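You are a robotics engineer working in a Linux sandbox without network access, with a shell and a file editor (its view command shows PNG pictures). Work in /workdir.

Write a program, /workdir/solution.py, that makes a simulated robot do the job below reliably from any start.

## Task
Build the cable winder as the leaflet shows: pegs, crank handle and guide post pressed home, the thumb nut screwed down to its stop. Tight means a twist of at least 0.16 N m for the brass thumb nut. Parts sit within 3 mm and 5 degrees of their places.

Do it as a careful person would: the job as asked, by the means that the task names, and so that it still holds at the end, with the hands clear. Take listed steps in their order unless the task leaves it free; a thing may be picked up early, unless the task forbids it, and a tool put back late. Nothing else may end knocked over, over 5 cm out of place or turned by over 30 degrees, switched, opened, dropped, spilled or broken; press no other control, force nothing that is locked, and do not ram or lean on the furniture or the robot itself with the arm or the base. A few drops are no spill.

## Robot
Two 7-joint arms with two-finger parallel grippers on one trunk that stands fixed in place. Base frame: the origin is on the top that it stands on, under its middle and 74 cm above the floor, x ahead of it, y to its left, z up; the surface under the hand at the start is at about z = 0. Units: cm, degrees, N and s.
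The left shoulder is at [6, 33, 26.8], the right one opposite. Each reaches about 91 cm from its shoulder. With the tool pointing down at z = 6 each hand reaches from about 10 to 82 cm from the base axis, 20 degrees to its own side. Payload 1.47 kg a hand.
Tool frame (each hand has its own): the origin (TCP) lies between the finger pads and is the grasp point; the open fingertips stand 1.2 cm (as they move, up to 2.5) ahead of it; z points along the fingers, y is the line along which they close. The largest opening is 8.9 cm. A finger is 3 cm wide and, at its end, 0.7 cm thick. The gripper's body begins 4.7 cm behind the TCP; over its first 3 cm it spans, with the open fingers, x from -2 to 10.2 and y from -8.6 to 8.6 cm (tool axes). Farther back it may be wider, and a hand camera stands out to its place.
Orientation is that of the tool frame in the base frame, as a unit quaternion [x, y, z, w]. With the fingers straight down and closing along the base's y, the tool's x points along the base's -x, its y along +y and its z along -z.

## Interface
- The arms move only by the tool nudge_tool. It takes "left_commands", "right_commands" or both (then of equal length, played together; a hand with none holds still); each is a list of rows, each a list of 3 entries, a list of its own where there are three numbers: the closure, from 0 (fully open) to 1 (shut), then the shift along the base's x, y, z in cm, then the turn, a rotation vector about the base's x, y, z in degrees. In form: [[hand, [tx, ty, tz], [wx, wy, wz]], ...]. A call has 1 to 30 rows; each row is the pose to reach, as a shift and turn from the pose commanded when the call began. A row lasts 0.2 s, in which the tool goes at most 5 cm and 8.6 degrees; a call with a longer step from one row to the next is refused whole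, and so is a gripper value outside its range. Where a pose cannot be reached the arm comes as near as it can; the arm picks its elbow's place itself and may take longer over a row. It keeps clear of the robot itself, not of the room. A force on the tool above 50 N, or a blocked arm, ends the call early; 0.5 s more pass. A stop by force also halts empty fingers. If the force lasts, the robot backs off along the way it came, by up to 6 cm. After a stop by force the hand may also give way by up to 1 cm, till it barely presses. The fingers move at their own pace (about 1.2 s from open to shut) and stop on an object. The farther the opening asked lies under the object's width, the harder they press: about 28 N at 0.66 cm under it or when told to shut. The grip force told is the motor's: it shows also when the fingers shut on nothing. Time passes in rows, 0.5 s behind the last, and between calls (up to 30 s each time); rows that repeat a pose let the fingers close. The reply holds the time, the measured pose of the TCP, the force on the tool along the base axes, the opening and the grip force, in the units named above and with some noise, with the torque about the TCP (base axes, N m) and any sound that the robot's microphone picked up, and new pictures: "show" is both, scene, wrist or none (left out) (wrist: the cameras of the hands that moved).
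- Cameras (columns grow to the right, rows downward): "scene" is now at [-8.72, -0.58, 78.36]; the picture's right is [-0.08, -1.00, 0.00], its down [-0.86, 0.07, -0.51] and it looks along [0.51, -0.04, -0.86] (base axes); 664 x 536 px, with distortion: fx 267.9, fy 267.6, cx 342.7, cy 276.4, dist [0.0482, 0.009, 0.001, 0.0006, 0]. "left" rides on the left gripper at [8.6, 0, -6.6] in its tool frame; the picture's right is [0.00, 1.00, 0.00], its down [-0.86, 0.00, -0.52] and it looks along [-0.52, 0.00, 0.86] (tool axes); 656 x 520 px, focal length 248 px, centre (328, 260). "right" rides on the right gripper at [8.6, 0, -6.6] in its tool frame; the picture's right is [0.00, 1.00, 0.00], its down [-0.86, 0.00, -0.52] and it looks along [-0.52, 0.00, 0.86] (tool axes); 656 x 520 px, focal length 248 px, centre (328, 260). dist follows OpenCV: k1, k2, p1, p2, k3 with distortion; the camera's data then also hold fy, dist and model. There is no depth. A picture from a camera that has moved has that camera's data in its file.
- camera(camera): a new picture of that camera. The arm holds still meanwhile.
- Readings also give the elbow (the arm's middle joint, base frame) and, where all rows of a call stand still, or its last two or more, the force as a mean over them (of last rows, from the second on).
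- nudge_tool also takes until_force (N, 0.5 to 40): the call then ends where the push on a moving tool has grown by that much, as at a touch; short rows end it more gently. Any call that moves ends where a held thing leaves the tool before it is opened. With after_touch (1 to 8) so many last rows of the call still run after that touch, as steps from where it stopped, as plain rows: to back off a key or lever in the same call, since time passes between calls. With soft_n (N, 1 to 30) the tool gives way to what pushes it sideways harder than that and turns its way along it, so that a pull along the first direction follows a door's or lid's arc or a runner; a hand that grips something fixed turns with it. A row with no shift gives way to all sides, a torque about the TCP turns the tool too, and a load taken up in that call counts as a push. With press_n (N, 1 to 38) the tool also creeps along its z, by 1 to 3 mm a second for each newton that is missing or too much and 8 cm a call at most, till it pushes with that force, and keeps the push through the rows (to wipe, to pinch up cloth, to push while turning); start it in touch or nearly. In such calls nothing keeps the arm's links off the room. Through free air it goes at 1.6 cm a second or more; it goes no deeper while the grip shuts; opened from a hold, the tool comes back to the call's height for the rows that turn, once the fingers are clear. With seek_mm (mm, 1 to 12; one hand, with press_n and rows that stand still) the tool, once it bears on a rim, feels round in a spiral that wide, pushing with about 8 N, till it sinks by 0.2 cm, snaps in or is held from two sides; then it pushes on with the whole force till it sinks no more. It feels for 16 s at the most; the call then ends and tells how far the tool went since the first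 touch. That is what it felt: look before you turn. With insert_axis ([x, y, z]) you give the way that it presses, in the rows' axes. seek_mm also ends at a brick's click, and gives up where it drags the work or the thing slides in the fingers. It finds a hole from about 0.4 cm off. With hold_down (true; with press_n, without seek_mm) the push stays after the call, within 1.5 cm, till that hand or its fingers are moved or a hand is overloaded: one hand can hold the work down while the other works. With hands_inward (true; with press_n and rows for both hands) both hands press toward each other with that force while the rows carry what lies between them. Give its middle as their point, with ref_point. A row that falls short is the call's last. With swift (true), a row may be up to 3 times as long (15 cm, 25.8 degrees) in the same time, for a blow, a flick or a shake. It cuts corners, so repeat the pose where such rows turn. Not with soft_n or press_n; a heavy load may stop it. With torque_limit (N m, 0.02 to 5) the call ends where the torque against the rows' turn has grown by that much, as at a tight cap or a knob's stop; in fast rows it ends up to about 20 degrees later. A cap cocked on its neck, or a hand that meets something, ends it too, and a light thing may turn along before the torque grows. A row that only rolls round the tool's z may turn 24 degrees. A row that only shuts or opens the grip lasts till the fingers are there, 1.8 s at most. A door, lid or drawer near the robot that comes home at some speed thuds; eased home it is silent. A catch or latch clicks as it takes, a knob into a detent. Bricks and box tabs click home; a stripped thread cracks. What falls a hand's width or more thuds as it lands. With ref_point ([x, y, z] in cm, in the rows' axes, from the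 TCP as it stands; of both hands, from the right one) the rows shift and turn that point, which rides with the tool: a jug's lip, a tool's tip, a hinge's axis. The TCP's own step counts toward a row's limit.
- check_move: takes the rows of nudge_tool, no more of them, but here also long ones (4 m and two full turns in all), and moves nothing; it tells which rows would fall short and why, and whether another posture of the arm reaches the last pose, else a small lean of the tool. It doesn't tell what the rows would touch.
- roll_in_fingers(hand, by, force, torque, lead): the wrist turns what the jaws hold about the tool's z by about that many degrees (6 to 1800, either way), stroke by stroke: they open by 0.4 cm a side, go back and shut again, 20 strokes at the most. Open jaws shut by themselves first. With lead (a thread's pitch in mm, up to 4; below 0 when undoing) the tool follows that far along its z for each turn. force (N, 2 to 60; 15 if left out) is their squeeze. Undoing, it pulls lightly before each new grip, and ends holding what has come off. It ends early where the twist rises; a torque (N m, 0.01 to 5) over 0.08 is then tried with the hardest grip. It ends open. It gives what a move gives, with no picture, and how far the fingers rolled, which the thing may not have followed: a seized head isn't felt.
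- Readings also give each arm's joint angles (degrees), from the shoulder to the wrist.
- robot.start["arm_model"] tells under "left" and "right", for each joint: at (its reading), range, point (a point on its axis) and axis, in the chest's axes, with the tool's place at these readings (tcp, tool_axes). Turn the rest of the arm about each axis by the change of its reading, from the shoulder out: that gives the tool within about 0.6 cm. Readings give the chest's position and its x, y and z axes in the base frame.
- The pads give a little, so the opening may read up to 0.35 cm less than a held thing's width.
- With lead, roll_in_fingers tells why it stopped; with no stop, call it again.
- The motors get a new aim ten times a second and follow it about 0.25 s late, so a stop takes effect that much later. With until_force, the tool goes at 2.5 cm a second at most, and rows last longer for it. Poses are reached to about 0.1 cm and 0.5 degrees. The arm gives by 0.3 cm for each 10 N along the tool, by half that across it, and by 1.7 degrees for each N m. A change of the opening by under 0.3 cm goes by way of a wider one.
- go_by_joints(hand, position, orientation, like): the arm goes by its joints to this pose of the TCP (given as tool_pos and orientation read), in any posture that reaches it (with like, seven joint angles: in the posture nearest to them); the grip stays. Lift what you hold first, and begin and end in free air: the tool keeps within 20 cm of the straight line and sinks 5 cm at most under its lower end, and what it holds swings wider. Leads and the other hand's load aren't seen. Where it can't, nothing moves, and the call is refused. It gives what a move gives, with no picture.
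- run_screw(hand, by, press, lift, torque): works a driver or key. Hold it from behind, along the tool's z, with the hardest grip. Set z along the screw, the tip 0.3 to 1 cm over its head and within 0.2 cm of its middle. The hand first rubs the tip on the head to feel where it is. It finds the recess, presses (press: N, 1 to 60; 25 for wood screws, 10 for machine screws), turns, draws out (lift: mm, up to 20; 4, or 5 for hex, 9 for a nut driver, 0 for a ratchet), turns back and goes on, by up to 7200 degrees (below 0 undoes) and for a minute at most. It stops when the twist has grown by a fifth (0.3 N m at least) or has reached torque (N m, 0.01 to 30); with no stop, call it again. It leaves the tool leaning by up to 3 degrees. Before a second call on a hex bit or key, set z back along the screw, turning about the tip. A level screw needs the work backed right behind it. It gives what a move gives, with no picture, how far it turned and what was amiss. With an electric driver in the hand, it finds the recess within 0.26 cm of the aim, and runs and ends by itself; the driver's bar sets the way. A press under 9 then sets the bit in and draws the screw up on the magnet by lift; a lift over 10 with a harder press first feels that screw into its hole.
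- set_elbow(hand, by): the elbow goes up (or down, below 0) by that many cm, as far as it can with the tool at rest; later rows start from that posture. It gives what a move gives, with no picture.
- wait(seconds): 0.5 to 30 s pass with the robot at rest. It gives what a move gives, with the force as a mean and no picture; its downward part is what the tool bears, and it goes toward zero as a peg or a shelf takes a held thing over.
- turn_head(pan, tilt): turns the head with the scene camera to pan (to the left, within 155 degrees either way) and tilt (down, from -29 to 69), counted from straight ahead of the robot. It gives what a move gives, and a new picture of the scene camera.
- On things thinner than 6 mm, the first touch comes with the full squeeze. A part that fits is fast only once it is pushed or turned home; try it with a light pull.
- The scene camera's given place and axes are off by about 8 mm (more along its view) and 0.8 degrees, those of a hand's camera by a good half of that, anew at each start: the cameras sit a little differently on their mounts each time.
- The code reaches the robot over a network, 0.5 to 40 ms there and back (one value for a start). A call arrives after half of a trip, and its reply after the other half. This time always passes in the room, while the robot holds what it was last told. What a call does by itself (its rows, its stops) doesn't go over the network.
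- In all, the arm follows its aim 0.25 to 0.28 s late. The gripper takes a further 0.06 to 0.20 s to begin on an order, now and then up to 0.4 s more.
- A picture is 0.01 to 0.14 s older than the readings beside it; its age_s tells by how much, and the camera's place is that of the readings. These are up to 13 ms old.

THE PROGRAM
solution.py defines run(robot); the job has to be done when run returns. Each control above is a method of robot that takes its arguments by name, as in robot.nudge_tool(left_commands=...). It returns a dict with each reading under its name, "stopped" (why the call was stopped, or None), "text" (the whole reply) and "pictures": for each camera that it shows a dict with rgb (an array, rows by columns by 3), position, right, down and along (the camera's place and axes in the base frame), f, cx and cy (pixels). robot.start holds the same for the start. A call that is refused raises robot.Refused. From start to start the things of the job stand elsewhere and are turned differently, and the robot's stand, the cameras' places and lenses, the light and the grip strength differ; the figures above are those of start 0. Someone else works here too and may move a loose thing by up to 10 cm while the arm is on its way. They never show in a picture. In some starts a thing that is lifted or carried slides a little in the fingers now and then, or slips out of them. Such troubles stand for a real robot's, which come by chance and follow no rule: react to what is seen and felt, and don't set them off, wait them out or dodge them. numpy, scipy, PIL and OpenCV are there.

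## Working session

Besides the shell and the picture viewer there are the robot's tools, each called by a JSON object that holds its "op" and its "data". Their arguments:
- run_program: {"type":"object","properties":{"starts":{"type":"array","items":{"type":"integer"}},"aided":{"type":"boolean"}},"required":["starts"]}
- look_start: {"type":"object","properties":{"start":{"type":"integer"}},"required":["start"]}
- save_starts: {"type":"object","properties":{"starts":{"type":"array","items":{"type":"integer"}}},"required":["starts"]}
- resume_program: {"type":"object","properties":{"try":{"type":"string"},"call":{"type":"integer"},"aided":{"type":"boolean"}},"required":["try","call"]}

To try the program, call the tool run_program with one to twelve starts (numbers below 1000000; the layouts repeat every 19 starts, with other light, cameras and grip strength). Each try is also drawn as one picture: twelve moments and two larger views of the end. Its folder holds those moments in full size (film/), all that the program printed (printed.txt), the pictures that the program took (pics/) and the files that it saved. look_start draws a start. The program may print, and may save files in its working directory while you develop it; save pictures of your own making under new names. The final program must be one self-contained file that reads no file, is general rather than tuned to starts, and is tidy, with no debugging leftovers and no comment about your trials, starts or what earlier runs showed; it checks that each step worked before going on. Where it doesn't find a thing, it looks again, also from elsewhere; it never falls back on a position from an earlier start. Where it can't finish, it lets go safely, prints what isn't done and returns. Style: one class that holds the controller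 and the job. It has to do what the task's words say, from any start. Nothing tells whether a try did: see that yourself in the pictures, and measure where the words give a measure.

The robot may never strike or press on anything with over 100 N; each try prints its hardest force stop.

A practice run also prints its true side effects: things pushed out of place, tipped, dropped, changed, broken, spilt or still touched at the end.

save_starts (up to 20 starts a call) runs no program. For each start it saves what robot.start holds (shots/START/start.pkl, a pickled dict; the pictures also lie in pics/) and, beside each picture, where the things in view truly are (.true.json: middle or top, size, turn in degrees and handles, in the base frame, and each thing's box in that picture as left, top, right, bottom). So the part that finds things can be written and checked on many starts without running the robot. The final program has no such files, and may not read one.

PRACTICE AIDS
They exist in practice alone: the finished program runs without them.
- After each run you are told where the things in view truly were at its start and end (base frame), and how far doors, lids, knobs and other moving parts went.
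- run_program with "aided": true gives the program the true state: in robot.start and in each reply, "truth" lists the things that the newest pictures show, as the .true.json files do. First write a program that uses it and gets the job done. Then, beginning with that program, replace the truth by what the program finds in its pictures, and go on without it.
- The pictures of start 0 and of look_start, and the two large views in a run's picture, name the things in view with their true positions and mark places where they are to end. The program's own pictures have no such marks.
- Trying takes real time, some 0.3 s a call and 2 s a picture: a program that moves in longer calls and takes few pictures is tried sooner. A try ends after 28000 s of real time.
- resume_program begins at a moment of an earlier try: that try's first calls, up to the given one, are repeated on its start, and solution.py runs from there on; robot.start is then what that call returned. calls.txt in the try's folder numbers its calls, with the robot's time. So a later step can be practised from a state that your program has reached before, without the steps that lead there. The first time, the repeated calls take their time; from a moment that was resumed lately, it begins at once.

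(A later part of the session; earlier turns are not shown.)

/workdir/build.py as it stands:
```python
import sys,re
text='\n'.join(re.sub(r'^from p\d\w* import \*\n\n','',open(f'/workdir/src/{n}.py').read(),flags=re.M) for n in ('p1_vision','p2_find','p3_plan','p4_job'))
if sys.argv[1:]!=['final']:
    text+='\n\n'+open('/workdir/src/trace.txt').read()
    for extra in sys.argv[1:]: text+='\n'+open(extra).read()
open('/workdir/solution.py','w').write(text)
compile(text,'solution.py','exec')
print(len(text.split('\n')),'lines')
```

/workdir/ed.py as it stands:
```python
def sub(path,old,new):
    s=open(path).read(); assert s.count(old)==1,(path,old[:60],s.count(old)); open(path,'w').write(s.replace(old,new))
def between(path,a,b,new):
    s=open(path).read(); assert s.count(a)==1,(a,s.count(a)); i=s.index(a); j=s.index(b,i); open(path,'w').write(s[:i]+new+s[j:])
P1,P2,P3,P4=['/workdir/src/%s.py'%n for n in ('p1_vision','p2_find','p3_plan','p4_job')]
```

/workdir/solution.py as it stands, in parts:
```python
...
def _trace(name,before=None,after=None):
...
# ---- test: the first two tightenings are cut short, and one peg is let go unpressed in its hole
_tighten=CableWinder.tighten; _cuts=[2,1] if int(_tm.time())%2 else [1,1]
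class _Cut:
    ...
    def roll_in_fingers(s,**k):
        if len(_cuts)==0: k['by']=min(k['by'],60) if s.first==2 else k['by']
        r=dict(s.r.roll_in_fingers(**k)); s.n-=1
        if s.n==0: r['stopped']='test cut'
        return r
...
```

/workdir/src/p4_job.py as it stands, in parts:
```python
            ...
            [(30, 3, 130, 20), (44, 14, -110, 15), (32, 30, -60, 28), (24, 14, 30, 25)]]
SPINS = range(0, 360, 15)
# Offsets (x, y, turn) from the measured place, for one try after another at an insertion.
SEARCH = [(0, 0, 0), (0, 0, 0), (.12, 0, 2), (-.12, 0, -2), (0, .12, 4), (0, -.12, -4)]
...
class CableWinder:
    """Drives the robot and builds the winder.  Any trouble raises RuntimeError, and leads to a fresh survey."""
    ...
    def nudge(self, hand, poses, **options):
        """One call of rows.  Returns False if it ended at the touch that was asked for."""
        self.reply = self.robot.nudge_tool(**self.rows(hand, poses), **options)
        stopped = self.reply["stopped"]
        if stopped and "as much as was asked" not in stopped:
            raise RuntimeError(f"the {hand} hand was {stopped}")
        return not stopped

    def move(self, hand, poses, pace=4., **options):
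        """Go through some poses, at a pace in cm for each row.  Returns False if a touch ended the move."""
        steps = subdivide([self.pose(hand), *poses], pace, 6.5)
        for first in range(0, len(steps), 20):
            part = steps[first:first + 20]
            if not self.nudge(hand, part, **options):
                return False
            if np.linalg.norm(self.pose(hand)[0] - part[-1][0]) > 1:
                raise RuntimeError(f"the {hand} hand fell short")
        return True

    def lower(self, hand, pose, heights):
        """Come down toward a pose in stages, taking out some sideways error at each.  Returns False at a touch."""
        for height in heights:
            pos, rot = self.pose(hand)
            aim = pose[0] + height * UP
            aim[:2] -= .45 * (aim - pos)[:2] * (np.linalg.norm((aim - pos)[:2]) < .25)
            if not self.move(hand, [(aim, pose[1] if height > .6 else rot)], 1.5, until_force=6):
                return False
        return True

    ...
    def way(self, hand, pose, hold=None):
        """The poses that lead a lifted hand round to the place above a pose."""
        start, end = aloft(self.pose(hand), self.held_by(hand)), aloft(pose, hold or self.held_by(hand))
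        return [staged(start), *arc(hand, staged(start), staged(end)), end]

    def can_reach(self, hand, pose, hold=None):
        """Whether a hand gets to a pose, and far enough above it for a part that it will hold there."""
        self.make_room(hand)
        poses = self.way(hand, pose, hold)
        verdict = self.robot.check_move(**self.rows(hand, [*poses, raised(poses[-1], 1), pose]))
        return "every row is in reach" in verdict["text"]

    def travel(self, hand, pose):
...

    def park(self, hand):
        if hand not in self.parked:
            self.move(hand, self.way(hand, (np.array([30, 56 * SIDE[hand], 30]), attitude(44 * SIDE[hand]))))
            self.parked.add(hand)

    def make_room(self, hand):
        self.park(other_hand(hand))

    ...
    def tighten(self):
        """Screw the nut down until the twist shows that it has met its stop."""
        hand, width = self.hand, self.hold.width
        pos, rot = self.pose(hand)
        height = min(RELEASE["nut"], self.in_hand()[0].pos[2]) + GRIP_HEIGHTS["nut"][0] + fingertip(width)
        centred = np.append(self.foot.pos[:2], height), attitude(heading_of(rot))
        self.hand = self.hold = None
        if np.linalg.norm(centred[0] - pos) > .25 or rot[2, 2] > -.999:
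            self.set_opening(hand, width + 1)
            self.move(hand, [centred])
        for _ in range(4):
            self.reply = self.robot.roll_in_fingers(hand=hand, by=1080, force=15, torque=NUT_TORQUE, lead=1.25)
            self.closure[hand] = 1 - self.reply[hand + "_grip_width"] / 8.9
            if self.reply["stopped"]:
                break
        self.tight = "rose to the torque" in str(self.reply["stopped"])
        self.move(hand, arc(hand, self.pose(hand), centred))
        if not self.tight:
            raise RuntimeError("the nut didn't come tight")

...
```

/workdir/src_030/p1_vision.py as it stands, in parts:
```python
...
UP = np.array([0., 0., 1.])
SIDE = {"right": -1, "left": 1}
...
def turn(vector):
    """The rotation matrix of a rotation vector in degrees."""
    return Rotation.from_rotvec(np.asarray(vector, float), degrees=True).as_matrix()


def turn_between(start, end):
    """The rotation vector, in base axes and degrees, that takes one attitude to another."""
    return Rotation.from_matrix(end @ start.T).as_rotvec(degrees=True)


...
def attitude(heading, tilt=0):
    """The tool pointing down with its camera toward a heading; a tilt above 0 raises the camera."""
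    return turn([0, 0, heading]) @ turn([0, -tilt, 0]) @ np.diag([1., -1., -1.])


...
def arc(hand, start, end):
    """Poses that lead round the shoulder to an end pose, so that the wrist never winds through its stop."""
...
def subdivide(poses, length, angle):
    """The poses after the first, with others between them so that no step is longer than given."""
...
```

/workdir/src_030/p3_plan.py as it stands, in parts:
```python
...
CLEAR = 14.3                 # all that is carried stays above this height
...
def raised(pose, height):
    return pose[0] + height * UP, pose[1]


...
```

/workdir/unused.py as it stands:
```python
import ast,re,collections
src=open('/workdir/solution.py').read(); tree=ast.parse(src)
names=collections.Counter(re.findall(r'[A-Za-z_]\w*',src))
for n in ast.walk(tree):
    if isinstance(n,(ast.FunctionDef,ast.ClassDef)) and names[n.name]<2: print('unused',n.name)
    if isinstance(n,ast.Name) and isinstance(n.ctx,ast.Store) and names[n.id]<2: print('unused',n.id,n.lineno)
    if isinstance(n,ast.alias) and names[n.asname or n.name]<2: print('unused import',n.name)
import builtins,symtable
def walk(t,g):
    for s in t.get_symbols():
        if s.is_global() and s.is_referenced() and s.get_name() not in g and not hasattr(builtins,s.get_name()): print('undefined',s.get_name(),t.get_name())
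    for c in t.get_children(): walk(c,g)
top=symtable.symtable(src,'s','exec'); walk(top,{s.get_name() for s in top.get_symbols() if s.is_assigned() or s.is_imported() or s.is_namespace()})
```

```bash
cd /workdir && sed -n 1,140p src/p1_vision.py; grep -n "def polar" -A40 src/*.py | head -90; cat src/trace.txt
```

```text
"""Build the cable winder: ring, blue disc, four pegs, yellow disc, nut, handle, post.

Lengths are in cm, angles in degrees and forces in N.  Every part is found by fitting its
outline to the hand cameras' pictures, and the same fit calibrates those cameras.
"""
from collections import namedtuple
from functools import cache
from itertools import product
from types import SimpleNamespace as Record

import cv2
import numpy as np
from scipy.ndimage import distance_transform_edt
from scipy.spatial.distance import cdist
from scipy.spatial.transform import Rotation

# ---------------------------------------------------------------------------- the parts

# Turned outlines as (radius, height), from the underside round to the top.
PROFILE = {
    "peg": [(0, 0), (.37, 0), (.37, 1.0), (.7, 1.0), (.7, 4.26), (.39, 4.26), (.39, 4.86), (.16, 5.28), (0, 5.28)],
    "handle": [(0, 0), (.34, 0), (.34, .97), (.59, .97), (.59, 2.55), (.79, 3.15), (.79, 4.96), (.43, 5.3), (0, 5.3)],
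    "post": [(0, 0), (.36, 0), (.36, 1.13), (.69, 1.13), (.69, 4.2), (.89, 4.4), (.89, 4.55), (.45, 5.2), (.45, 5.5),
             (.89, 6.0), (.89, 6.91), (.71, 7.1), (0, 7.1)],
    "ring": [(.42, 0), (1.38, 0), (1.38, 1.18), (.42, 1.18)],
    "nut": [(.43, 0), (.8, 0), (.8, .35), (1.46, .35), (1.46, 1.41), (.43, 1.41)],
    "blue": [(.43, 0), (4.59, 0), (4.59, 1.19), (1.1, 1.19), (1.1, 3.2), (.43, 3.2)],
    "yellow": [(.43, 0), (4.6, 0), (4.6, 1.01), (1.1, 1.01), (1.1, 2.45), (.43, 2.45)],
    "foot": [(0, 1.62), (.39, 1.62), (.39, 11.35), (.2, 11.6), (0, 11.6)],
}
# Plates as (lowest x, highest x, half width, height, corner radius); the foot's origin is its axle.
PLATE = {"foot": (-5.35, 10.27, 4.81, 1.62, .8), "block": (-6.8, 6.8, 5.0, 1.8, .05)}
# Holes as (x, y, height of the mouth, radius).
PEG_HOLES = [(3, 0), (0, 3), (-3, 0), (0, -3)]
HOLES = {
    "blue": [(x, y, 1.11, .42) for x, y in PEG_HOLES],
    "yellow": [(x, y, .97, .45) for x, y in PEG_HOLES] + [(2.44, -2.44, .97, .38)],
    "foot": [(8.5, 0, 1.54, .43)],
    "block": [(x, y, 1.8, .45) for x in (-4.4, 0, 4.4) for y in (-2.6, 2.6)],
}
LENGTH = {kind: profile[-1][1] for kind, profile in PROFILE.items()}
RADIUS = {kind: max(profile)[0] for kind, profile in PROFILE.items()}
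FACE = {"foot": 1.62, "block": 1.8, "blue": 1.19, "yellow": 1.01}
DISCS = ("blue", "yellow")
PINS = ("post", "handle", "peg")
SMALL = ("ring", "nut", *PINS)
LEAN = {("post", 90): 86.7}  # a lying post rests on its thick head, so its pitch is a little less

# The leaflet's steps: where each part's underside ends, and the height at which it meets its axle or hole.
Seat = namedtuple("Seat", "kind x y z entry")
SEATS = [Seat("ring", 0, 0, 1.8, 11.6), Seat("blue", 0, 0, 3.0, 11.6),
         *[Seat("peg", x, y, 3.2, 4.19) for x, y in PEG_HOLES],
         Seat("yellow", 0, 0, 7.6, 11.6), Seat("nut", 0, 0, 10.2, 11.6),
         Seat("handle", 2.44, -2.44, 7.65, 8.61), Seat("post", 8.5, 0, .55, 1.62)]

UP = np.array([0., 0., 1.])
SIDE = {"right": -1, "left": 1}
SHOULDER = {"left": np.array([6, 33, 26.8]), "right": np.array([6, -33, 26.8])}
CAMERA = np.array([8.64, 0, -6.6])
MOUNT_SPREAD = [.4, .4, .6, .5, .5, .5]  # how far a hand camera may be shifted and turned on its mount


# ---------------------------------------------------------------------------- geometry

def turn(vector):
    """The rotation matrix of a rotation vector in degrees."""
    return Rotation.from_rotvec(np.asarray(vector, float), degrees=True).as_matrix()


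def turn_between(start, end):
    """The rotation vector, in base axes and degrees, that takes one attitude to another."""
    return Rotation.from_matrix(end @ start.T).as_rotvec(degrees=True)


def unit(vector):
    return vector / np.maximum(np.linalg.norm(vector, axis=-1, keepdims=True), 1e-9)


def bearing(vector):
    return np.degrees(np.arctan2(vector[1], vector[0]))


def wrap(angle, period=360):
    return (angle + period / 2) % period - period / 2


def body(kind, pos, rot=None):
    return Record(kind=kind, pos=np.array(pos, float), rot=np.eye(3) if rot is None else rot)


def posed(kind, spot, yaw=0, pitch=0):
    """A round part that rests on a level, over a spot, with its top pitched from the vertical toward a bearing."""
    rot = turn(yaw * UP) @ turn([0, LEAN.get((kind, pitch), pitch), 0])
    height = RADIUS[kind] if pitch == 90 else np.abs(rot[2]) @ [RADIUS[kind], 0, LENGTH[kind] / 2]
    return body(kind, spot + height * UP - rot[:, 2] * LENGTH[kind] / 2, rot)


def is_upright(part):
    return part.rot[2, 2] > (.99 if part.kind in SMALL else .9)


def is_lying(part):
    return abs(part.rot[2, 2]) < .1


def centre(thing):
    if thing.kind in PLATE:
        return thing.pos + thing.rot[:, 0] * sum(PLATE[thing.kind][:2]) / 2
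    return thing.pos + thing.rot[:, 2] * LENGTH[thing.kind] / 2


def turned(thing, vector):
    """A body turned about its middle by a rotation vector."""
    return body(thing.kind, centre(thing) + turn(vector) @ (thing.pos - centre(thing)), turn(vector) @ thing.rot)


def flipped(part):
    """A part turned end for end."""
    return turned(part, 180 * (UP if is_lying(part) else part.rot[:, 0]))


def shifted(thing, change):
    """A body moved by x, y and z and turned about the vertical."""
    return body(thing.kind, thing.pos + change[:3], turn(change[3] * UP) @ thing.rot)


def inside(thing, points):
    """Which points lie within a body."""
    x, y, z = np.moveaxis((points - thing.pos) @ thing.rot, -1, 0)
    within = np.zeros(x.shape, bool)
    if thing.kind in PROFILE:
        radii, heights = np.array(PROFILE[thing.kind][1:-1]).T
        limit = np.interp(z, heights + 1e-6 * np.arange(len(heights)), radii, 0, 0)
        within |= (np.hypot(x, y) < limit) & (np.hypot(x, y) >= PROFILE[thing.kind][0][0])
    if thing.kind in PLATE:
        low, high, half, top, corner = PLATE[thing.kind]
        along = np.maximum(np.abs(x - (low + high) / 2) - (high - low) / 2 + corner, 0)
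        within |= (np.hypot(along, np.maximum(np.abs(y) - half + corner, 0)) < corner) & (z > 0) & (z < top)
    return within

src/devbase.py:57:def polar(h,p):
src/devbase.py-58-    d=np.array(p[:2])-SH[h]; return np.hypot(*d),np.degrees(np.arctan2(d[1],d[0]))
src/devbase.py-59-def path(b,h,p,rel,tilt,n=8,zt=22):
src/devbase.py-60-    p0,R0=b.pose(h); r0,a0=polar(h,p0); r1,a1=polar(h,p)
src/devbase.py-61-    y=R0.as_matrix()[:,1]; yaw0=np.degrees(np.arctan2(y[1],y[0]))-90
src/devbase.py-62-    t0=np.degrees(np.arcsin(R0.as_matrix()[2,0]))
src/devbase.py-63-    est=SIDE[h]*(180+b.last[h+'_joint angles'][6]); rel0=est+(yaw0-a0-est+180)%360-180
src/devbase.py-64-    out=[]
src/devbase.py-65-    for s in np.arange(1,n+1)/n:
src/devbase.py-66-        r,a=r0+s*(r1-r0),a0+s*(a1-a0)
src/devbase.py-67-        out.append((np.r_[SH[h]+r*np.array([np.cos(np.radians(a)),np.sin(np.radians(a))]),p0[2]+s*(max(zt,p[2])-p0[2])],ori(a+rel0+s*(SIDE[h]*rel-rel0),t0+s*(tilt-t0))))
src/devbase.py-68-    out.append((np.array(p,float),out[-1][1]))
src/devbase.py-69-    return out
src/devbase.py-70-def rows_of(b,h,poses):
src/devbase.py-71-    p0,R0=b.pose(h)
src/devbase.py-72-    return [[b.g[h],(np.array(p)-p0).tolist(),np.degrees((R*R0.inv()).as_rotvec()).tolist()] for p,R in poses]
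src/devbase.py-73-def travel(b,h,p,rel,tilt=0,show=None,zt=22):
src/devbase.py-74-    P=path(b,h,p,rel,tilt,6,zt)
src/devbase.py-75-    for q,R in P[:-1]:
src/devbase.py-76-        b.cmd[h]=b.pose(h); b.go(h,q,R)
src/devbase.py-77-    b.cmd[h]=b.pose(h); return b.go(h,*P[-1],show=show,hold=1)
--
src/p1_vision.py:233:def polar(hand, pose):
src/p1_vision.py-234-    """A pose as radius and bearing from the shoulder, height, and the camera's swing away from that bearing."""
src/p1_vision.py-235-    offset = pose[0] - SHOULDER[hand]
src/p1_vision.py-236-    return np.array([np.hypot(*offset[:2]), bearing(offset), pose[0][2], wrap(heading_of(pose[1]) - bearing(offset))])
src/p1_vision.py-237-
src/p1_vision.py-238-
src/p1_vision.py-239-def arc(hand, start, end):
src/p1_vision.py-240-    """Poses that lead round the shoulder to an end pose, so that the wrist never winds through its stop."""
src/p1_vision.py-241-    first, last = polar(hand, start), polar(hand, end)
src/p1_vision.py-242-    leans = [turn([0, 0, -heading_of(rot)]) @ rot for _, rot in (start, end)]
src/p1_vision.py-243-    count = int(1 + np.max(np.abs(last - first) / [60, 30, 60, 60]))
src/p1_vision.py-244-    poses = []
src/p1_vision.py-245-    for share in np.arange(1, count) / count:
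src/p1_vision.py-246-        radius, angle, height, swing = first + share * (last - first)
src/p1_vision.py-247-        x, y, _ = SHOULDER[hand] + turn([0, 0, angle])[:, 0] * radius
src/p1_vision.py-248-        rot = turn([0, 0, angle + swing]) @ turn(share * turn_between(*leans)) @ leans[0]
src/p1_vision.py-249-        poses.append((np.array([min(x, max(start[0][0], end[0][0], 36)), y, height]), rot))
src/p1_vision.py-250-    return poses + [end]
src/p1_vision.py-251-
src/p1_vision.py-252-
src/p1_vision.py-253-def subdivide(poses, length, angle):
src/p1_vision.py-254-    """The poses after the first, with others between them so that no step is longer than given."""
src/p1_vision.py-255-    steps = []
src/p1_vision.py-256-    for (start, start_rot), (end, end_rot) in zip(poses, poses[1:]):
src/p1_vision.py-257-        twist = turn_between(start_rot, end_rot)
src/p1_vision.py-258-        count = int(1 + max(np.linalg.norm(end - start) / length, np.linalg.norm(twist) / angle))
src/p1_vision.py-259-        steps += [(start + share * (end - start), turn(share * twist) @ start_rot)
src/p1_vision.py-260-                  for share in np.arange(1, count + 1) / count]
src/p1_vision.py-261-    return steps
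src/p1_vision.py-262-
src/p1_vision.py-263-
src/p1_vision.py-264-# ---------------------------------------------------------------------------- pictures
src/p1_vision.py-265-
src/p1_vision.py-266-def pixels(view, local):
src/p1_vision.py-267-    """The pixels of points given in a camera's own axes."""
src/p1_vision.py-268-    flat = local[..., :2] / np.maximum(local[..., 2:], .5)
src/p1_vision.py-269-    if view.dist is not None:
src/p1_vision.py-270-        square = np.sum(flat ** 2, -1, keepdims=True)
src/p1_vision.py-271-        flat = flat * (1 + view.dist[0] * square + view.dist[1] * square ** 2)
src/p1_vision.py-272-    return flat * view.focal + view.centre
src/p1_vision.py-273-
# ---- development tracing
import pickle as _pk, time as _tm, traceback as _tb
np.set_printoptions(precision=2, suppress=True, linewidth=200)
class _Rec:
    def __init__(s, robot, save=True):
        s._r=robot; s.start=robot.start; s.Refused=robot.Refused; s.n=0
        s._f=open('log.pkl','wb') if save else None; s._dump('start',{},robot.start)
    def _dump(s,name,k,r):
        if s._f:
            r=dict(r)
            if r.get('pictures'): r['pictures']={h:{**p,'rgb':cv2.imencode('.png',p['rgb'])[1]} for h,p in r['pictures'].items()}
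            _pk.dump((name,k,r),s._f); s._f.flush()
    def __getattr__(s,name):
        f=getattr(s._r,name)
        def g(**k):
            s.n+=1
            try: r=f(**k)
            except s.Refused as e:
                s._dump('refused',k,{'text':str(e)}); print(s.n,'REFUSED',name,e); raise
            s._dump(name,k,r)
            if name=='check_move':
                if 'every row' not in r['text']: print('  ',s.n,'check',list(k)[0][:5],r['text'][:110].replace('\n',' '))
                return r
            if name=='camera': return r
            h=k.get('hand') or ('left' if 'left_commands' in k else 'right')
            o={a:b for a,b in k.items() if 'commands' not in a and a not in('hand','insert_axis')}
            print('  ',s.n,'t%.0f'%r['clock'],name[:5],h[0],len(k.get(h+'_commands',[])),r[h+'_tool_pos'],'F',r[h+'_wrist_force'],'w',r[h+'_grip_width'],r[h+'_grip_force'],'e%.0f'%r[h+'_elbow'][2],*[f'{a}={b}' for a,b in o.items()],(r['stopped'] or '')[:70],r.get('heard') or '')
            return r
        return g
_fits=[]
_fit=fit
def fit(*a,**k):
    r=_fit(*a,**k); _fits.append(r); del _fits[:-40]; return r
def _tip(h): return h.rot[:,2]
def _trace(name,before=None,after=None):
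    f=getattr(CableWinder,name)
    def g(s,*a,**k):
        if before: print(name.upper(),before(s,*a))
        del _fits[:]
        try: r=f(s,*a,**k)
        except RuntimeError:
            if after: print('  *',name,'failed',['%.2f/%d'%(x.share,x.counts.sum()) for x in _fits[-14:]])
            raise
        if after: print('  *',name,after(s,r,*a),['%.2f/%d'%(x.share,x.counts.sum()) for x in _fits[-1:]])
        return r
    setattr(CableWinder,name,g)
def _way(s,w): return '%s %s at %s tilt %.0f swing %.0f cost %.1f'%(w.hand,w.hold.kind,w.place.pos,np.degrees(np.arcsin(w.pose[1][2,0])),polar(w.hand,w.pose)[3],w.cost)
_trace('pick',_way); _trace('mount',_way)
for _n in ('survey','draw_out','set_down','recover','tighten','finish'):
    if hasattr(CableWinder,_n): _trace(_n,lambda s,*a:'')
_NAMES={'ring':'ring','blue':'blue disc','yellow':'yellow disc','peg':'winding peg','nut':'thumb nut','handle':'crank handle','post':'guide post'}
def _true(s):
    part=s.in_hand()[0]; c=centre(part); T=[t for t in s.reply.get('truth') or [] if _NAMES[part.kind] in t['name']]
    if not T: return ''
    t=min(T,key=lambda t:np.linalg.norm(t['centre']-c)); pos,rot=s.pose(s.hand)
    return 'TRUE %s tilt %s/%.0f err %s'%((t['centre']-pos)@rot,t['tilt'],np.degrees(np.arccos(part.rot[2,2])),(c-t['centre'])@rot)
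_trace('track_hold',after=lambda s,r,*a:'%s %s %s first %.2f best %.2f %s'%(s.hold.kind,s.hold.pos,s.hold.rot[:,2],_fits[0].share,max(f.share for f in _fits),_true(s)))
_trace('track_part',after=lambda s,r,v,p:'%s %s'%(p.pos,['%.2f'%x.share for x in _fits]))
_trace('track_winder',after=lambda s,r,*a:'%s %.1f spool %s %.1f'%(s.foot.pos[:2],bearing(s.foot.rot[:,0]),s.spool.pos[:2]-s.foot.pos[:2],bearing(s.spool.rot[:,0])))
_trace('is_seated',after=lambda s,r,v,seat:(seat.kind,bool(r),_fits[-1].x if _fits else None))
_trace('complete',after=lambda s,r,*a:'%s %.1f spool %.1f'%(s.foot.pos[:2],bearing(s.foot.rot[:,0]),bearing(s.spool.rot[:,0])))
_trace('take_stock',after=lambda s,r,*a:'missing %s; '%s.missing()+' '.join('%s%s'%(t.kind,t.pos) for t in s.loose))
_run=run
def run(robot):
    t0=_tm.process_time(); rec=_Rec(robot)
    try: _run(rec)
    except Exception: print('CRASH',_tb.format_exc())
    print('cpu %.0f'%(_tm.process_time()-t0)); print(' '*1700)
```

```bash
cd /workdir && sed -n 195,240p src/p1_vision.py; ls runs | tail -8; grep -n "roll_\|TIGHTEN\|Trouble" runs/032_start123/printed.txt | cut -c1-220 | head -50; sed -n 1,5p runs/032_start123/calls.txt
```

```text
        edges.append(circle(x, y, z, radius, 16)[:2] + (np.tile(5 * UP, (16, 1)),))
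    return [np.concatenate(column) for column in zip(*edges)]


# ---------------------------------------------------------------------------- the gripper

def fingertip(opening):
    """How far the fingertips stand ahead of the TCP."""
    openings, leads = [0, 1.3, 2.2, 3.6, 5, 6.2, 7.5, 8.9], [2.48, 2.56, 2.56, 2.5, 2.34, 2.12, 1.78, 1.28]
    return float(np.interp(opening, openings, leads))


def gripper_boxes(opening):
    """Fingers, links, housing, wrist and camera as (low corner, high corner) in the tool frame."""
    tip, half = fingertip(opening), opening / 2
    side = [((-1.5, half, tip - 2.2), (1.5, half + .75, tip)),
            ((-1.55, half, tip - 3.8), (1.55, half + 1.3, tip - 2.2)),
            ((-1.7, min(half, 2.5), -4.7), (1.7, half + 2.9, tip - 3.8)),
            ((-1.7, half + 1, -9), (1.7, 5.8 + .6 * half, -3))]
    mirrored = [((lo[0], -hi[1], lo[2]), (hi[0], -lo[1], hi[2])) for lo, hi in side]
    return np.array(side + mirrored + [((-2, -5, -9), (2, 5, -4.7)), ((-3.8, -5.5, -28), (3.6, 5.5, -6.2)),
                                       ((-5.7, -2.5, -28), (4.5, 2.5, -7)), ((3.6, -2.2, -11), (10.3, 2.2, -6))])


def tool_reading(reply, hand):
    """A tool's position and rotation matrix, as a reply gives them."""
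    return np.array(reply[hand + "_tool_pos"], float), Rotation.from_quat(reply[hand + "_orientation"]).as_matrix()


def attitude(heading, tilt=0):
    """The tool pointing down with its camera toward a heading; a tilt above 0 raises the camera."""
    return turn([0, 0, heading]) @ turn([0, -tilt, 0]) @ np.diag([1., -1., -1.])


def heading_of(rot):
    return bearing(rot[:, 1]) + 90


def polar(hand, pose):
    """A pose as radius and bearing from the shoulder, height, and the camera's swing away from that bearing."""
    offset = pose[0] - SHOULDER[hand]
    return np.array([np.hypot(*offset[:2]), bearing(offset), pose[0][2], wrap(heading_of(pose[1]) - bearing(offset))])


def arc(hand, start, end):
    """Poses that lead round the shoulder to an end pose, so that the wrist never winds through its stop."""
031_start314159
031_start5001
031_start700007
031_start999331
032_start121
032_start122
032_start123
032_start124
182:Trouble: test unpressed peg.
427:TIGHTEN 
428:   361 t620 roll_ r 0 [13.24, 5.12, 13.2] F [0.0, 0.1, -0.4] w 4.38 0.0 e56 by=1080 force=15 torque=0.22 lead=1.25  
429:   362 t684 roll_ r 0 [13.23, 5.21, 12.78] F [0.2, 0.7, -0.3] w 4.38 0.0 e54 by=1080 force=15 torque=0.22 lead=1.25  
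432:Trouble: the nut didn't come tight.
442:Trouble: the right hand fell short.
453:Trouble: the right hand fell short.
464:Trouble: the right hand fell short.
475:Trouble: the right hand fell short.
486:Trouble: the right hand fell short.
497:Trouble: the right hand fell short.
508:Trouble: the right hand fell short.
519:Trouble: the right hand fell short.
530:Trouble: the right hand fell short.
541:Trouble: the right hand fell short.
552:Trouble: the right hand fell short.
558:Trouble: the right hand fell short.
1 1.2 s nudge_tool
2 2.0 s nudge_tool
3 3.1 s nudge_tool
4 3.9 s nudge_tool
5 8.9 s nudge_tool
```

```bash
cd /workdir && cat > t46.py <<'E'
import pickle,sys,numpy as np
np.set_printoptions(precision=1,suppress=True,linewidth=200)
def load(p):
    f=open(p,'rb'); out=[]
    while True:
        try: out.append(pickle.load(f))
        except EOFError: return out
L=load(f'runs/{sys.argv[1]}/log.pkl')
idx=[i for i,(n,k,r) in enumerate(L) if n=='roll_in_fingers']
for i in sorted({j for i in idx for j in range(i-1,i+3)}):
    n,k,r=L[i]
    if n in('check_move','refused'): continue
    h=k.get('hand') or ('left' if 'left_commands' in k else 'right')
    print(i,n,h,np.array(r[h+'_joint angles']),np.array(r[h+'_tool_pos']),r['stopped'])
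print({h:[j['range'] for j in L[0][2]['arm_model'][h]['joints']] if 'joints' in L[0][2]['arm_model'][h] else L[0][2]['arm_model'][h] for h in ('left',)})
E
python3 t46.py 032_start123; python3 t46.py 032_start124
```

```text
360 nudge_tool right [ 86.1  -7.6  -6.4 141.6  -2.3  46.4 -80. ] [13.2  5.2 13.6] stopped in row 2 (right hand): the force on the tool changed by as much as was asked; the commanded pose now lies on the row's line, as far along as the tool got
361 roll_in_fingers right [ 41.7  -8.9  37.7 141.7   6.6  46.   93.8] [13.2  5.1 13.2] None
362 roll_in_fingers right [  2.8 -25.8  75.3 140.6  31.7  51.  175.6] [13.2  5.2 12.8] None
363 nudge_tool right [-12.7 -71.5  76.5 135.7  67.   85.7 175. ] [13.2  5.1 13.1] None
364 nudge_tool right [-12.7 -71.4  76.5 135.7  67.   85.7 175.3] [13.2  5.1 13.1] None
{'left': {'at': [32.49, -10.43, 6.64, 113.83, 1.24, 76.53, -141.26], 'range': [[-175.0, 175.0], [-116.0, 118.0], [-175.0, 175.0], [-3.0, 181.0], [-175.0, 175.0], [-95.0, 178.0], [-175.0, 175.0]], 'point': [[6.0, 33.0, 0.0], [6.0, 33.0, 0.0], [1.53, 35.85, 28.82], [5.53, 32.58, 29.76], [32.81, 10.48, 29.32], [32.81, 10.48, 29.32], [38.74, 5.72, 19.62]], 'axis': [[0.0, 0.0, -1.0], [0.5372, 0.8435, 0.0], [0.1526, -0.0972, -0.9835], [0.6295, 0.7767, 0.0209], [-0.7586, 0.6085, 0.233], [0.6258, 0.78, -0.0001], [0.0001, 0.0, 1.0]], 'slides': [False, False, False, False, False, False, False], 'tcp': [38.74, 5.72, 4.64], 'tool_axes': [[-1.0, 0.0, 0.0001], [0.0, 1.0, 0.0], [-0.0001, 0.0, -1.0]]}}
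383 nudge_tool left [  73.4  -15.4   -4.3  149.1   -3.1   46.1 -100.9] [18.8  0.3 13.7] stopped in row 6 (left hand): the force on the tool changed by as much as was asked; the commanded pose now lies on the row's line, as far along as the tool got
384 roll_in_fingers left [  65.9  -14.9    3.   149.2   -0.1   45.5 -163.5] [18.9  0.3 13.4] None
385 nudge_tool left [  57.8  -15.4   10.7  148.8    3.5   46.5 -106.6] [18.9  0.4 13.8] None
386 nudge_tool left [  57.9  -15.5   10.7  148.8    3.5   46.5 -106.7] [19.   0.4 13.8] None
426 nudge_tool right [ 37.8 -15.8  31.  147.8  11.4  46.2  22.1] [18.9  0.4 13.4] None
427 roll_in_fingers right [  3.7 -29.3  64.5 146.4  33.7  52.4 175.1] [18.9  0.4 13. ] None
428 nudge_tool right [-21.1 -82.7  72.1 141.1  71.4  95.2 175.1] [18.9  0.4 13.1] None
{'left': {'at': [53.95, -22.04, -16.95, 121.62, -6.38, 79.61, -140.64], 'range': [[-175.0, 175.0], [-116.0, 118.0], [-175.0, 175.0], [-3.0, 181.0], [-175.0, 175.0], [-95.0, 178.0], [-175.0, 175.0]], 'point': [[6.0, 33.0, 0.0], [6.0, 33.0, 0.0], [-0.47, 41.89, 27.16], [3.51, 39.03, 29.05], [31.19, 17.46, 30.44], [31.19, 17.46, 30.44], [37.06, 12.64, 20.74]], 'axis': [[0.0, 0.0, -1.0], [0.8085, 0.5884, 0.0], [0.2208, -0.3034, -0.9269], [0.6144, 0.7814, -0.1094], [-0.7608, 0.6234, 0.1805], [0.6338, 0.7735, 0.0], [0.0001, 0.0, 1.0]], 'slides': [False, False, False, False, False, False, False], 'tcp': [37.06, 12.64, 5.76], 'tool_axes': [[-1.0, -0.0004, 0.0001], [-0.0004, 1.0, 0.0], [-0.0001, 0.0, -1.0]]}}
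```

```bash
cd /workdir && cat > e2.py <<'E'
from ed import *
sub(P4,'''        for _ in range(4):
            self.reply = self.robot.roll_in_fingers(''','''        wrist = self.reply[hand + "_joint angles"][6]
        for _ in range(4):
            self.reply = self.robot.roll_in_fingers(''')
sub(P4,'''        self.move(hand, arc(hand, self.pose(hand), centred))
        if not self.tight:''','''        wound = SIDE[hand] * (self.reply[hand + "_joint angles"][6] - wrist)
        self.move(hand, [(centred[0], turn(share * wound * UP) @ centred[1]) for share in (2 / 3, 1 / 3, 0)])
        if not self.tight:''')
sub(P4,'''            if np.linalg.norm(self.pose(hand)[0] - part[-1][0]) > 1:
''','''            pos, rot = self.pose(hand)
            if np.linalg.norm(pos - part[-1][0]) > 1 or np.linalg.norm(turn_between(rot, part[-1][1])) > 5:
''')
sub(P4,'''    def can_reach(self, hand, pose, hold=None):
        """Whether a hand gets to a pose, and far enough above it for a part that it will hold there."""
        self.make_room(hand)
        poses = self.way(hand, pose, hold)
        verdict = self.robot.check_move(**self.rows(hand, [*poses, raised(poses[-1], 1), pose]))
        return "every row is in reach" in verdict["text"]
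''','''    def can_follow(self, hand, poses):
        return "every row is in reach" in self.robot.check_move(**self.rows(hand, poses))["text"]

    def can_reach(self, hand, pose, hold=None):
        """Whether a hand gets to a pose, and far enough above it for a part that it will hold there."""
        self.make_room(hand)
        poses = self.way(hand, pose, hold)
        return self.can_follow(hand, [*poses, raised(poses[-1], 1), pose])
''')
sub(P4,'''    def park(self, hand):
        if hand not in self.parked:
            self.move(hand, self.way(hand, (np.array([30, 56 * SIDE[hand], 30]), attitude(44 * SIDE[hand]))))
            self.parked.add(hand)
''','''    def straighten(self, hand):
        """Bring an arm that has wound itself up back into its usual posture, high above the table."""
        pos, rot = self.pose(hand)
        self.nudge(hand, subdivide([(pos, rot), raised((pos, rot), max(0, 32 - pos[2]))], 1.5, 6.5))
        if self.pose(hand)[0][2] < CLEAR + 8:
            raise RuntimeError(f"the {hand} hand can't rise")
        self.reply = self.robot.go_by_joints(hand=hand, position=[32, 33 * SIDE[hand], 34], like=POSTURE,
                                             orientation=Rotation.from_matrix(attitude(0)).as_quat().tolist())

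    def park(self, hand):
        if hand not in self.parked:
            pose = np.array([30, 56 * SIDE[hand], 30]), attitude(44 * SIDE[hand])
            if not self.can_follow(hand, self.way(hand, pose)):
                self.straighten(hand)
            self.move(hand, self.way(hand, pose))
            self.parked.add(hand)
''')
sub(P4,'''SPINS = range(0, 360, 15)
''','''POSTURE = [0, -30, 0, 130, 0, 75, 0]  # an arm's usual joint angles, with the elbow up
SPINS = range(0, 360, 15)
''')
E
PYTHONPATH=/workdir python3 e2.py && python3 unused.py
cat > src/tangle.txt <<'E'
# ---- test: wind the wrist the wrong way after the first tightening
_t2=CableWinder.tighten; _once=[1]
def _tangle(s):
    hand=s.hand
    if not _once: return _t2(s)
    _once.pop()
    try: _t2(s)
    except RuntimeError as e: print('inner',e)
    pos,rot=s.pose(hand); sign=SIDE[hand]
    print('TANGLE',s.reply[hand+'_joint angles'])
    try:
        s.move(hand,[(pos,turn(sign*a*UP)@rot) for a in (100,200,300,400,500)])
    except RuntimeError as e: print('inner',e)
    print('TANGLED',s.reply[hand+'_joint angles'])
    raise RuntimeError('test tangle')
CableWinder.tighten=_tangle
_trace('straighten',lambda s,*a:a,lambda s,r,h:s.reply[h+'_joint angles'])
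E
python3 build.py src/nut.txt; sed -n 430,445p runs/032_start123/printed.txt | cut -c1-260
# how often did check in park fail in old logs: orientation errors after moves
cat > t47.py <<'E'
import pickle,sys,glob,numpy as np
from scipy.spatial.transform import Rotation as R
def load(p):
    f=open(p,'rb'); out=[]
    while True:
        try: out.append(pickle.load(f))
        except EOFError: return out
errs=[]
for p in sorted(glob.glob('runs/02[6-9]_*/log.pkl'))+sorted(glob.glob('runs/032_*/log.pkl')):
    L=load(p); prev=L[0][2]
    for i,(n,k,r) in enumerate(L[1:],1):
        if n in('check_move','refused','camera'): continue
        if n=='nudge_tool' and not r['stopped'] and 'press_n' not in k:
            h='left' if 'left_commands' in k else 'right'
            rows=k[h+'_commands']
            want=R.from_rotvec(rows[-1][2],degrees=True)*R.from_quat(prev[h+'_orientation'])
            e=np.degrees((R.from_quat(r[h+'_orientation'])*want.inv()).magnitude())
            d=np.linalg.norm(np.array(r[h+'_tool_pos'])-prev[h+'_tool_pos']-np.array(rows[-1][1]))
            errs.append(e)
            if e>2.5: print(p,i,h,round(e,1),round(d,2),len(rows),np.round(r[h+'_tool_pos'],1))
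        prev=r
print(len(errs),np.percentile(errs,[50,99,99.9]))
E
python3 t47.py | tail -70
```

```text
unused _tip
1733 lines
   363 t686 nudge r 14 [13.22, 5.13, 13.08] F [0.3, -0.6, 0.4] w 4.38 0.1 e37  
  * complete failed []
Trouble: the nut didn't come tight.
RECOVER 
   364 t687 nudge r 3 [13.22, 5.13, 13.07] F [-0.4, 0.4, -0.4] w 4.38 0.1 e37  
   365 t688 nudge r 3 [13.18, 5.13, 17.51] F [0.0, -0.8, -0.2] w 4.38 0.0 e37  
SURVEY 
   366 check right right hand would fall short: row 1 (row 1: the arm would meet the robot's body; short by 7.3 cm and 0.0 degree
   367 check right right hand would fall short: row 1, 2, 3, 4, 5, 6 (row 1: the arm would meet the robot's body; short by 7.3 cm
   368 check right right hand would fall short: row 1, 2, 3, 4 (row 1: the arm would meet the robot's body; short by 7.3 cm and 0
   369 check right right hand would fall short: row 1, 2, 3, 4, 5 (row 1: the arm would meet the robot's body; short by 7.3 cm an
   370 t690 nudge r 20 [26.58, 2.23, 18.18] F [-0.8, -0.1, 0.3] w 0.58 0.1 e43  
Trouble: the right hand fell short.
RECOVER 
   371 t691 nudge r 3 [26.55, 2.26, 18.18] F [-0.1, 0.0, -0.4] w 0.58 0.1 e43  
   372 t692 nudge r 1 [26.55, 2.26, 18.18] F [-0.1, -0.5, -0.8] w 0.58 0.1 e43  
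runs/032_start123/log.pkl 363 right 53.9 0.64 14 [13.2  5.1 13.1]
runs/032_start123/log.pkl 370 right 96.5 25.39 20 [26.6  2.2 18.2]
runs/032_start123/log.pkl 379 right 114.6 26.86 20 [25.4 -6.3 23.2]
runs/032_start123/log.pkl 388 right 114.1 26.59 20 [25.4 -6.5 23.3]
runs/032_start123/log.pkl 397 right 114.6 26.7 20 [25.5 -6.4 23.1]
runs/032_start123/log.pkl 406 right 115.1 27.03 20 [25.3 -6.1 23.2]
runs/032_start123/log.pkl 415 right 114.5 26.79 20 [25.4 -6.3 23.3]
runs/032_start123/log.pkl 424 right 114.4 26.63 20 [25.5 -6.5 23.3]
runs/032_start123/log.pkl 433 right 114.7 26.9 20 [25.4 -6.2 23.2]
runs/032_start123/log.pkl 442 right 114.1 26.53 20 [25.4 -6.6 23.3]
runs/032_start123/log.pkl 451 right 115.7 27.13 20 [25.4 -5.9 23.2]
runs/032_start123/log.pkl 460 right 114.8 26.82 20 [25.4 -6.3 23. ]
runs/032_start123/log.pkl 463 right 118.4 27.67 20 [25.4 -6.3 23. ]
runs/032_start124/log.pkl 428 right 91.6 0.17 20 [18.8  0.4 13.1]
runs/032_start124/log.pkl 436 right 109.9 28.6 20 [22.5  0.2 17.6]
runs/032_start124/log.pkl 445 right 107.9 23.17 20 [ 25.9 -11.6  23.2]
runs/032_start124/log.pkl 454 right 107.7 23.09 20 [ 26.  -11.6  23.4]
runs/032_start124/log.pkl 463 right 107.5 23.09 20 [ 25.8 -11.7  23.5]
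runs/032_start124/log.pkl 472 right 107.7 23.21 20 [ 25.9 -11.5  23.4]
runs/032_start124/log.pkl 481 right 107.0 22.86 20 [ 26.  -11.8  23.5]
runs/032_start124/log.pkl 490 right 107.3 23.08 20 [ 25.9 -11.6  23.4]
runs/032_start124/log.pkl 499 right 108.4 23.38 20 [ 25.6 -11.5  23.3]
runs/032_start124/log.pkl 508 right 107.0 22.97 20 [ 26.  -11.8  23.5]
runs/032_start124/log.pkl 511 right 113.1 24.26 20 [ 26.  -11.7  23.5]
7798 [  0.16068369   0.63246359 114.41248467]
```

```bash
cd /workdir && sed -i 's/_cuts=\[2,1\] if int(_tm.time())%2 else \[1,1\]/_cuts=[2,1]/' src/nut.txt && python3 - <<'E'
s=open('/workdir/src/nut.txt').read()
open('/workdir/src/nut2.txt','w').write(s[:s.index('_press_home=')])
E
python3 build.py src/nut2.txt
```

```text
1727 lines
```

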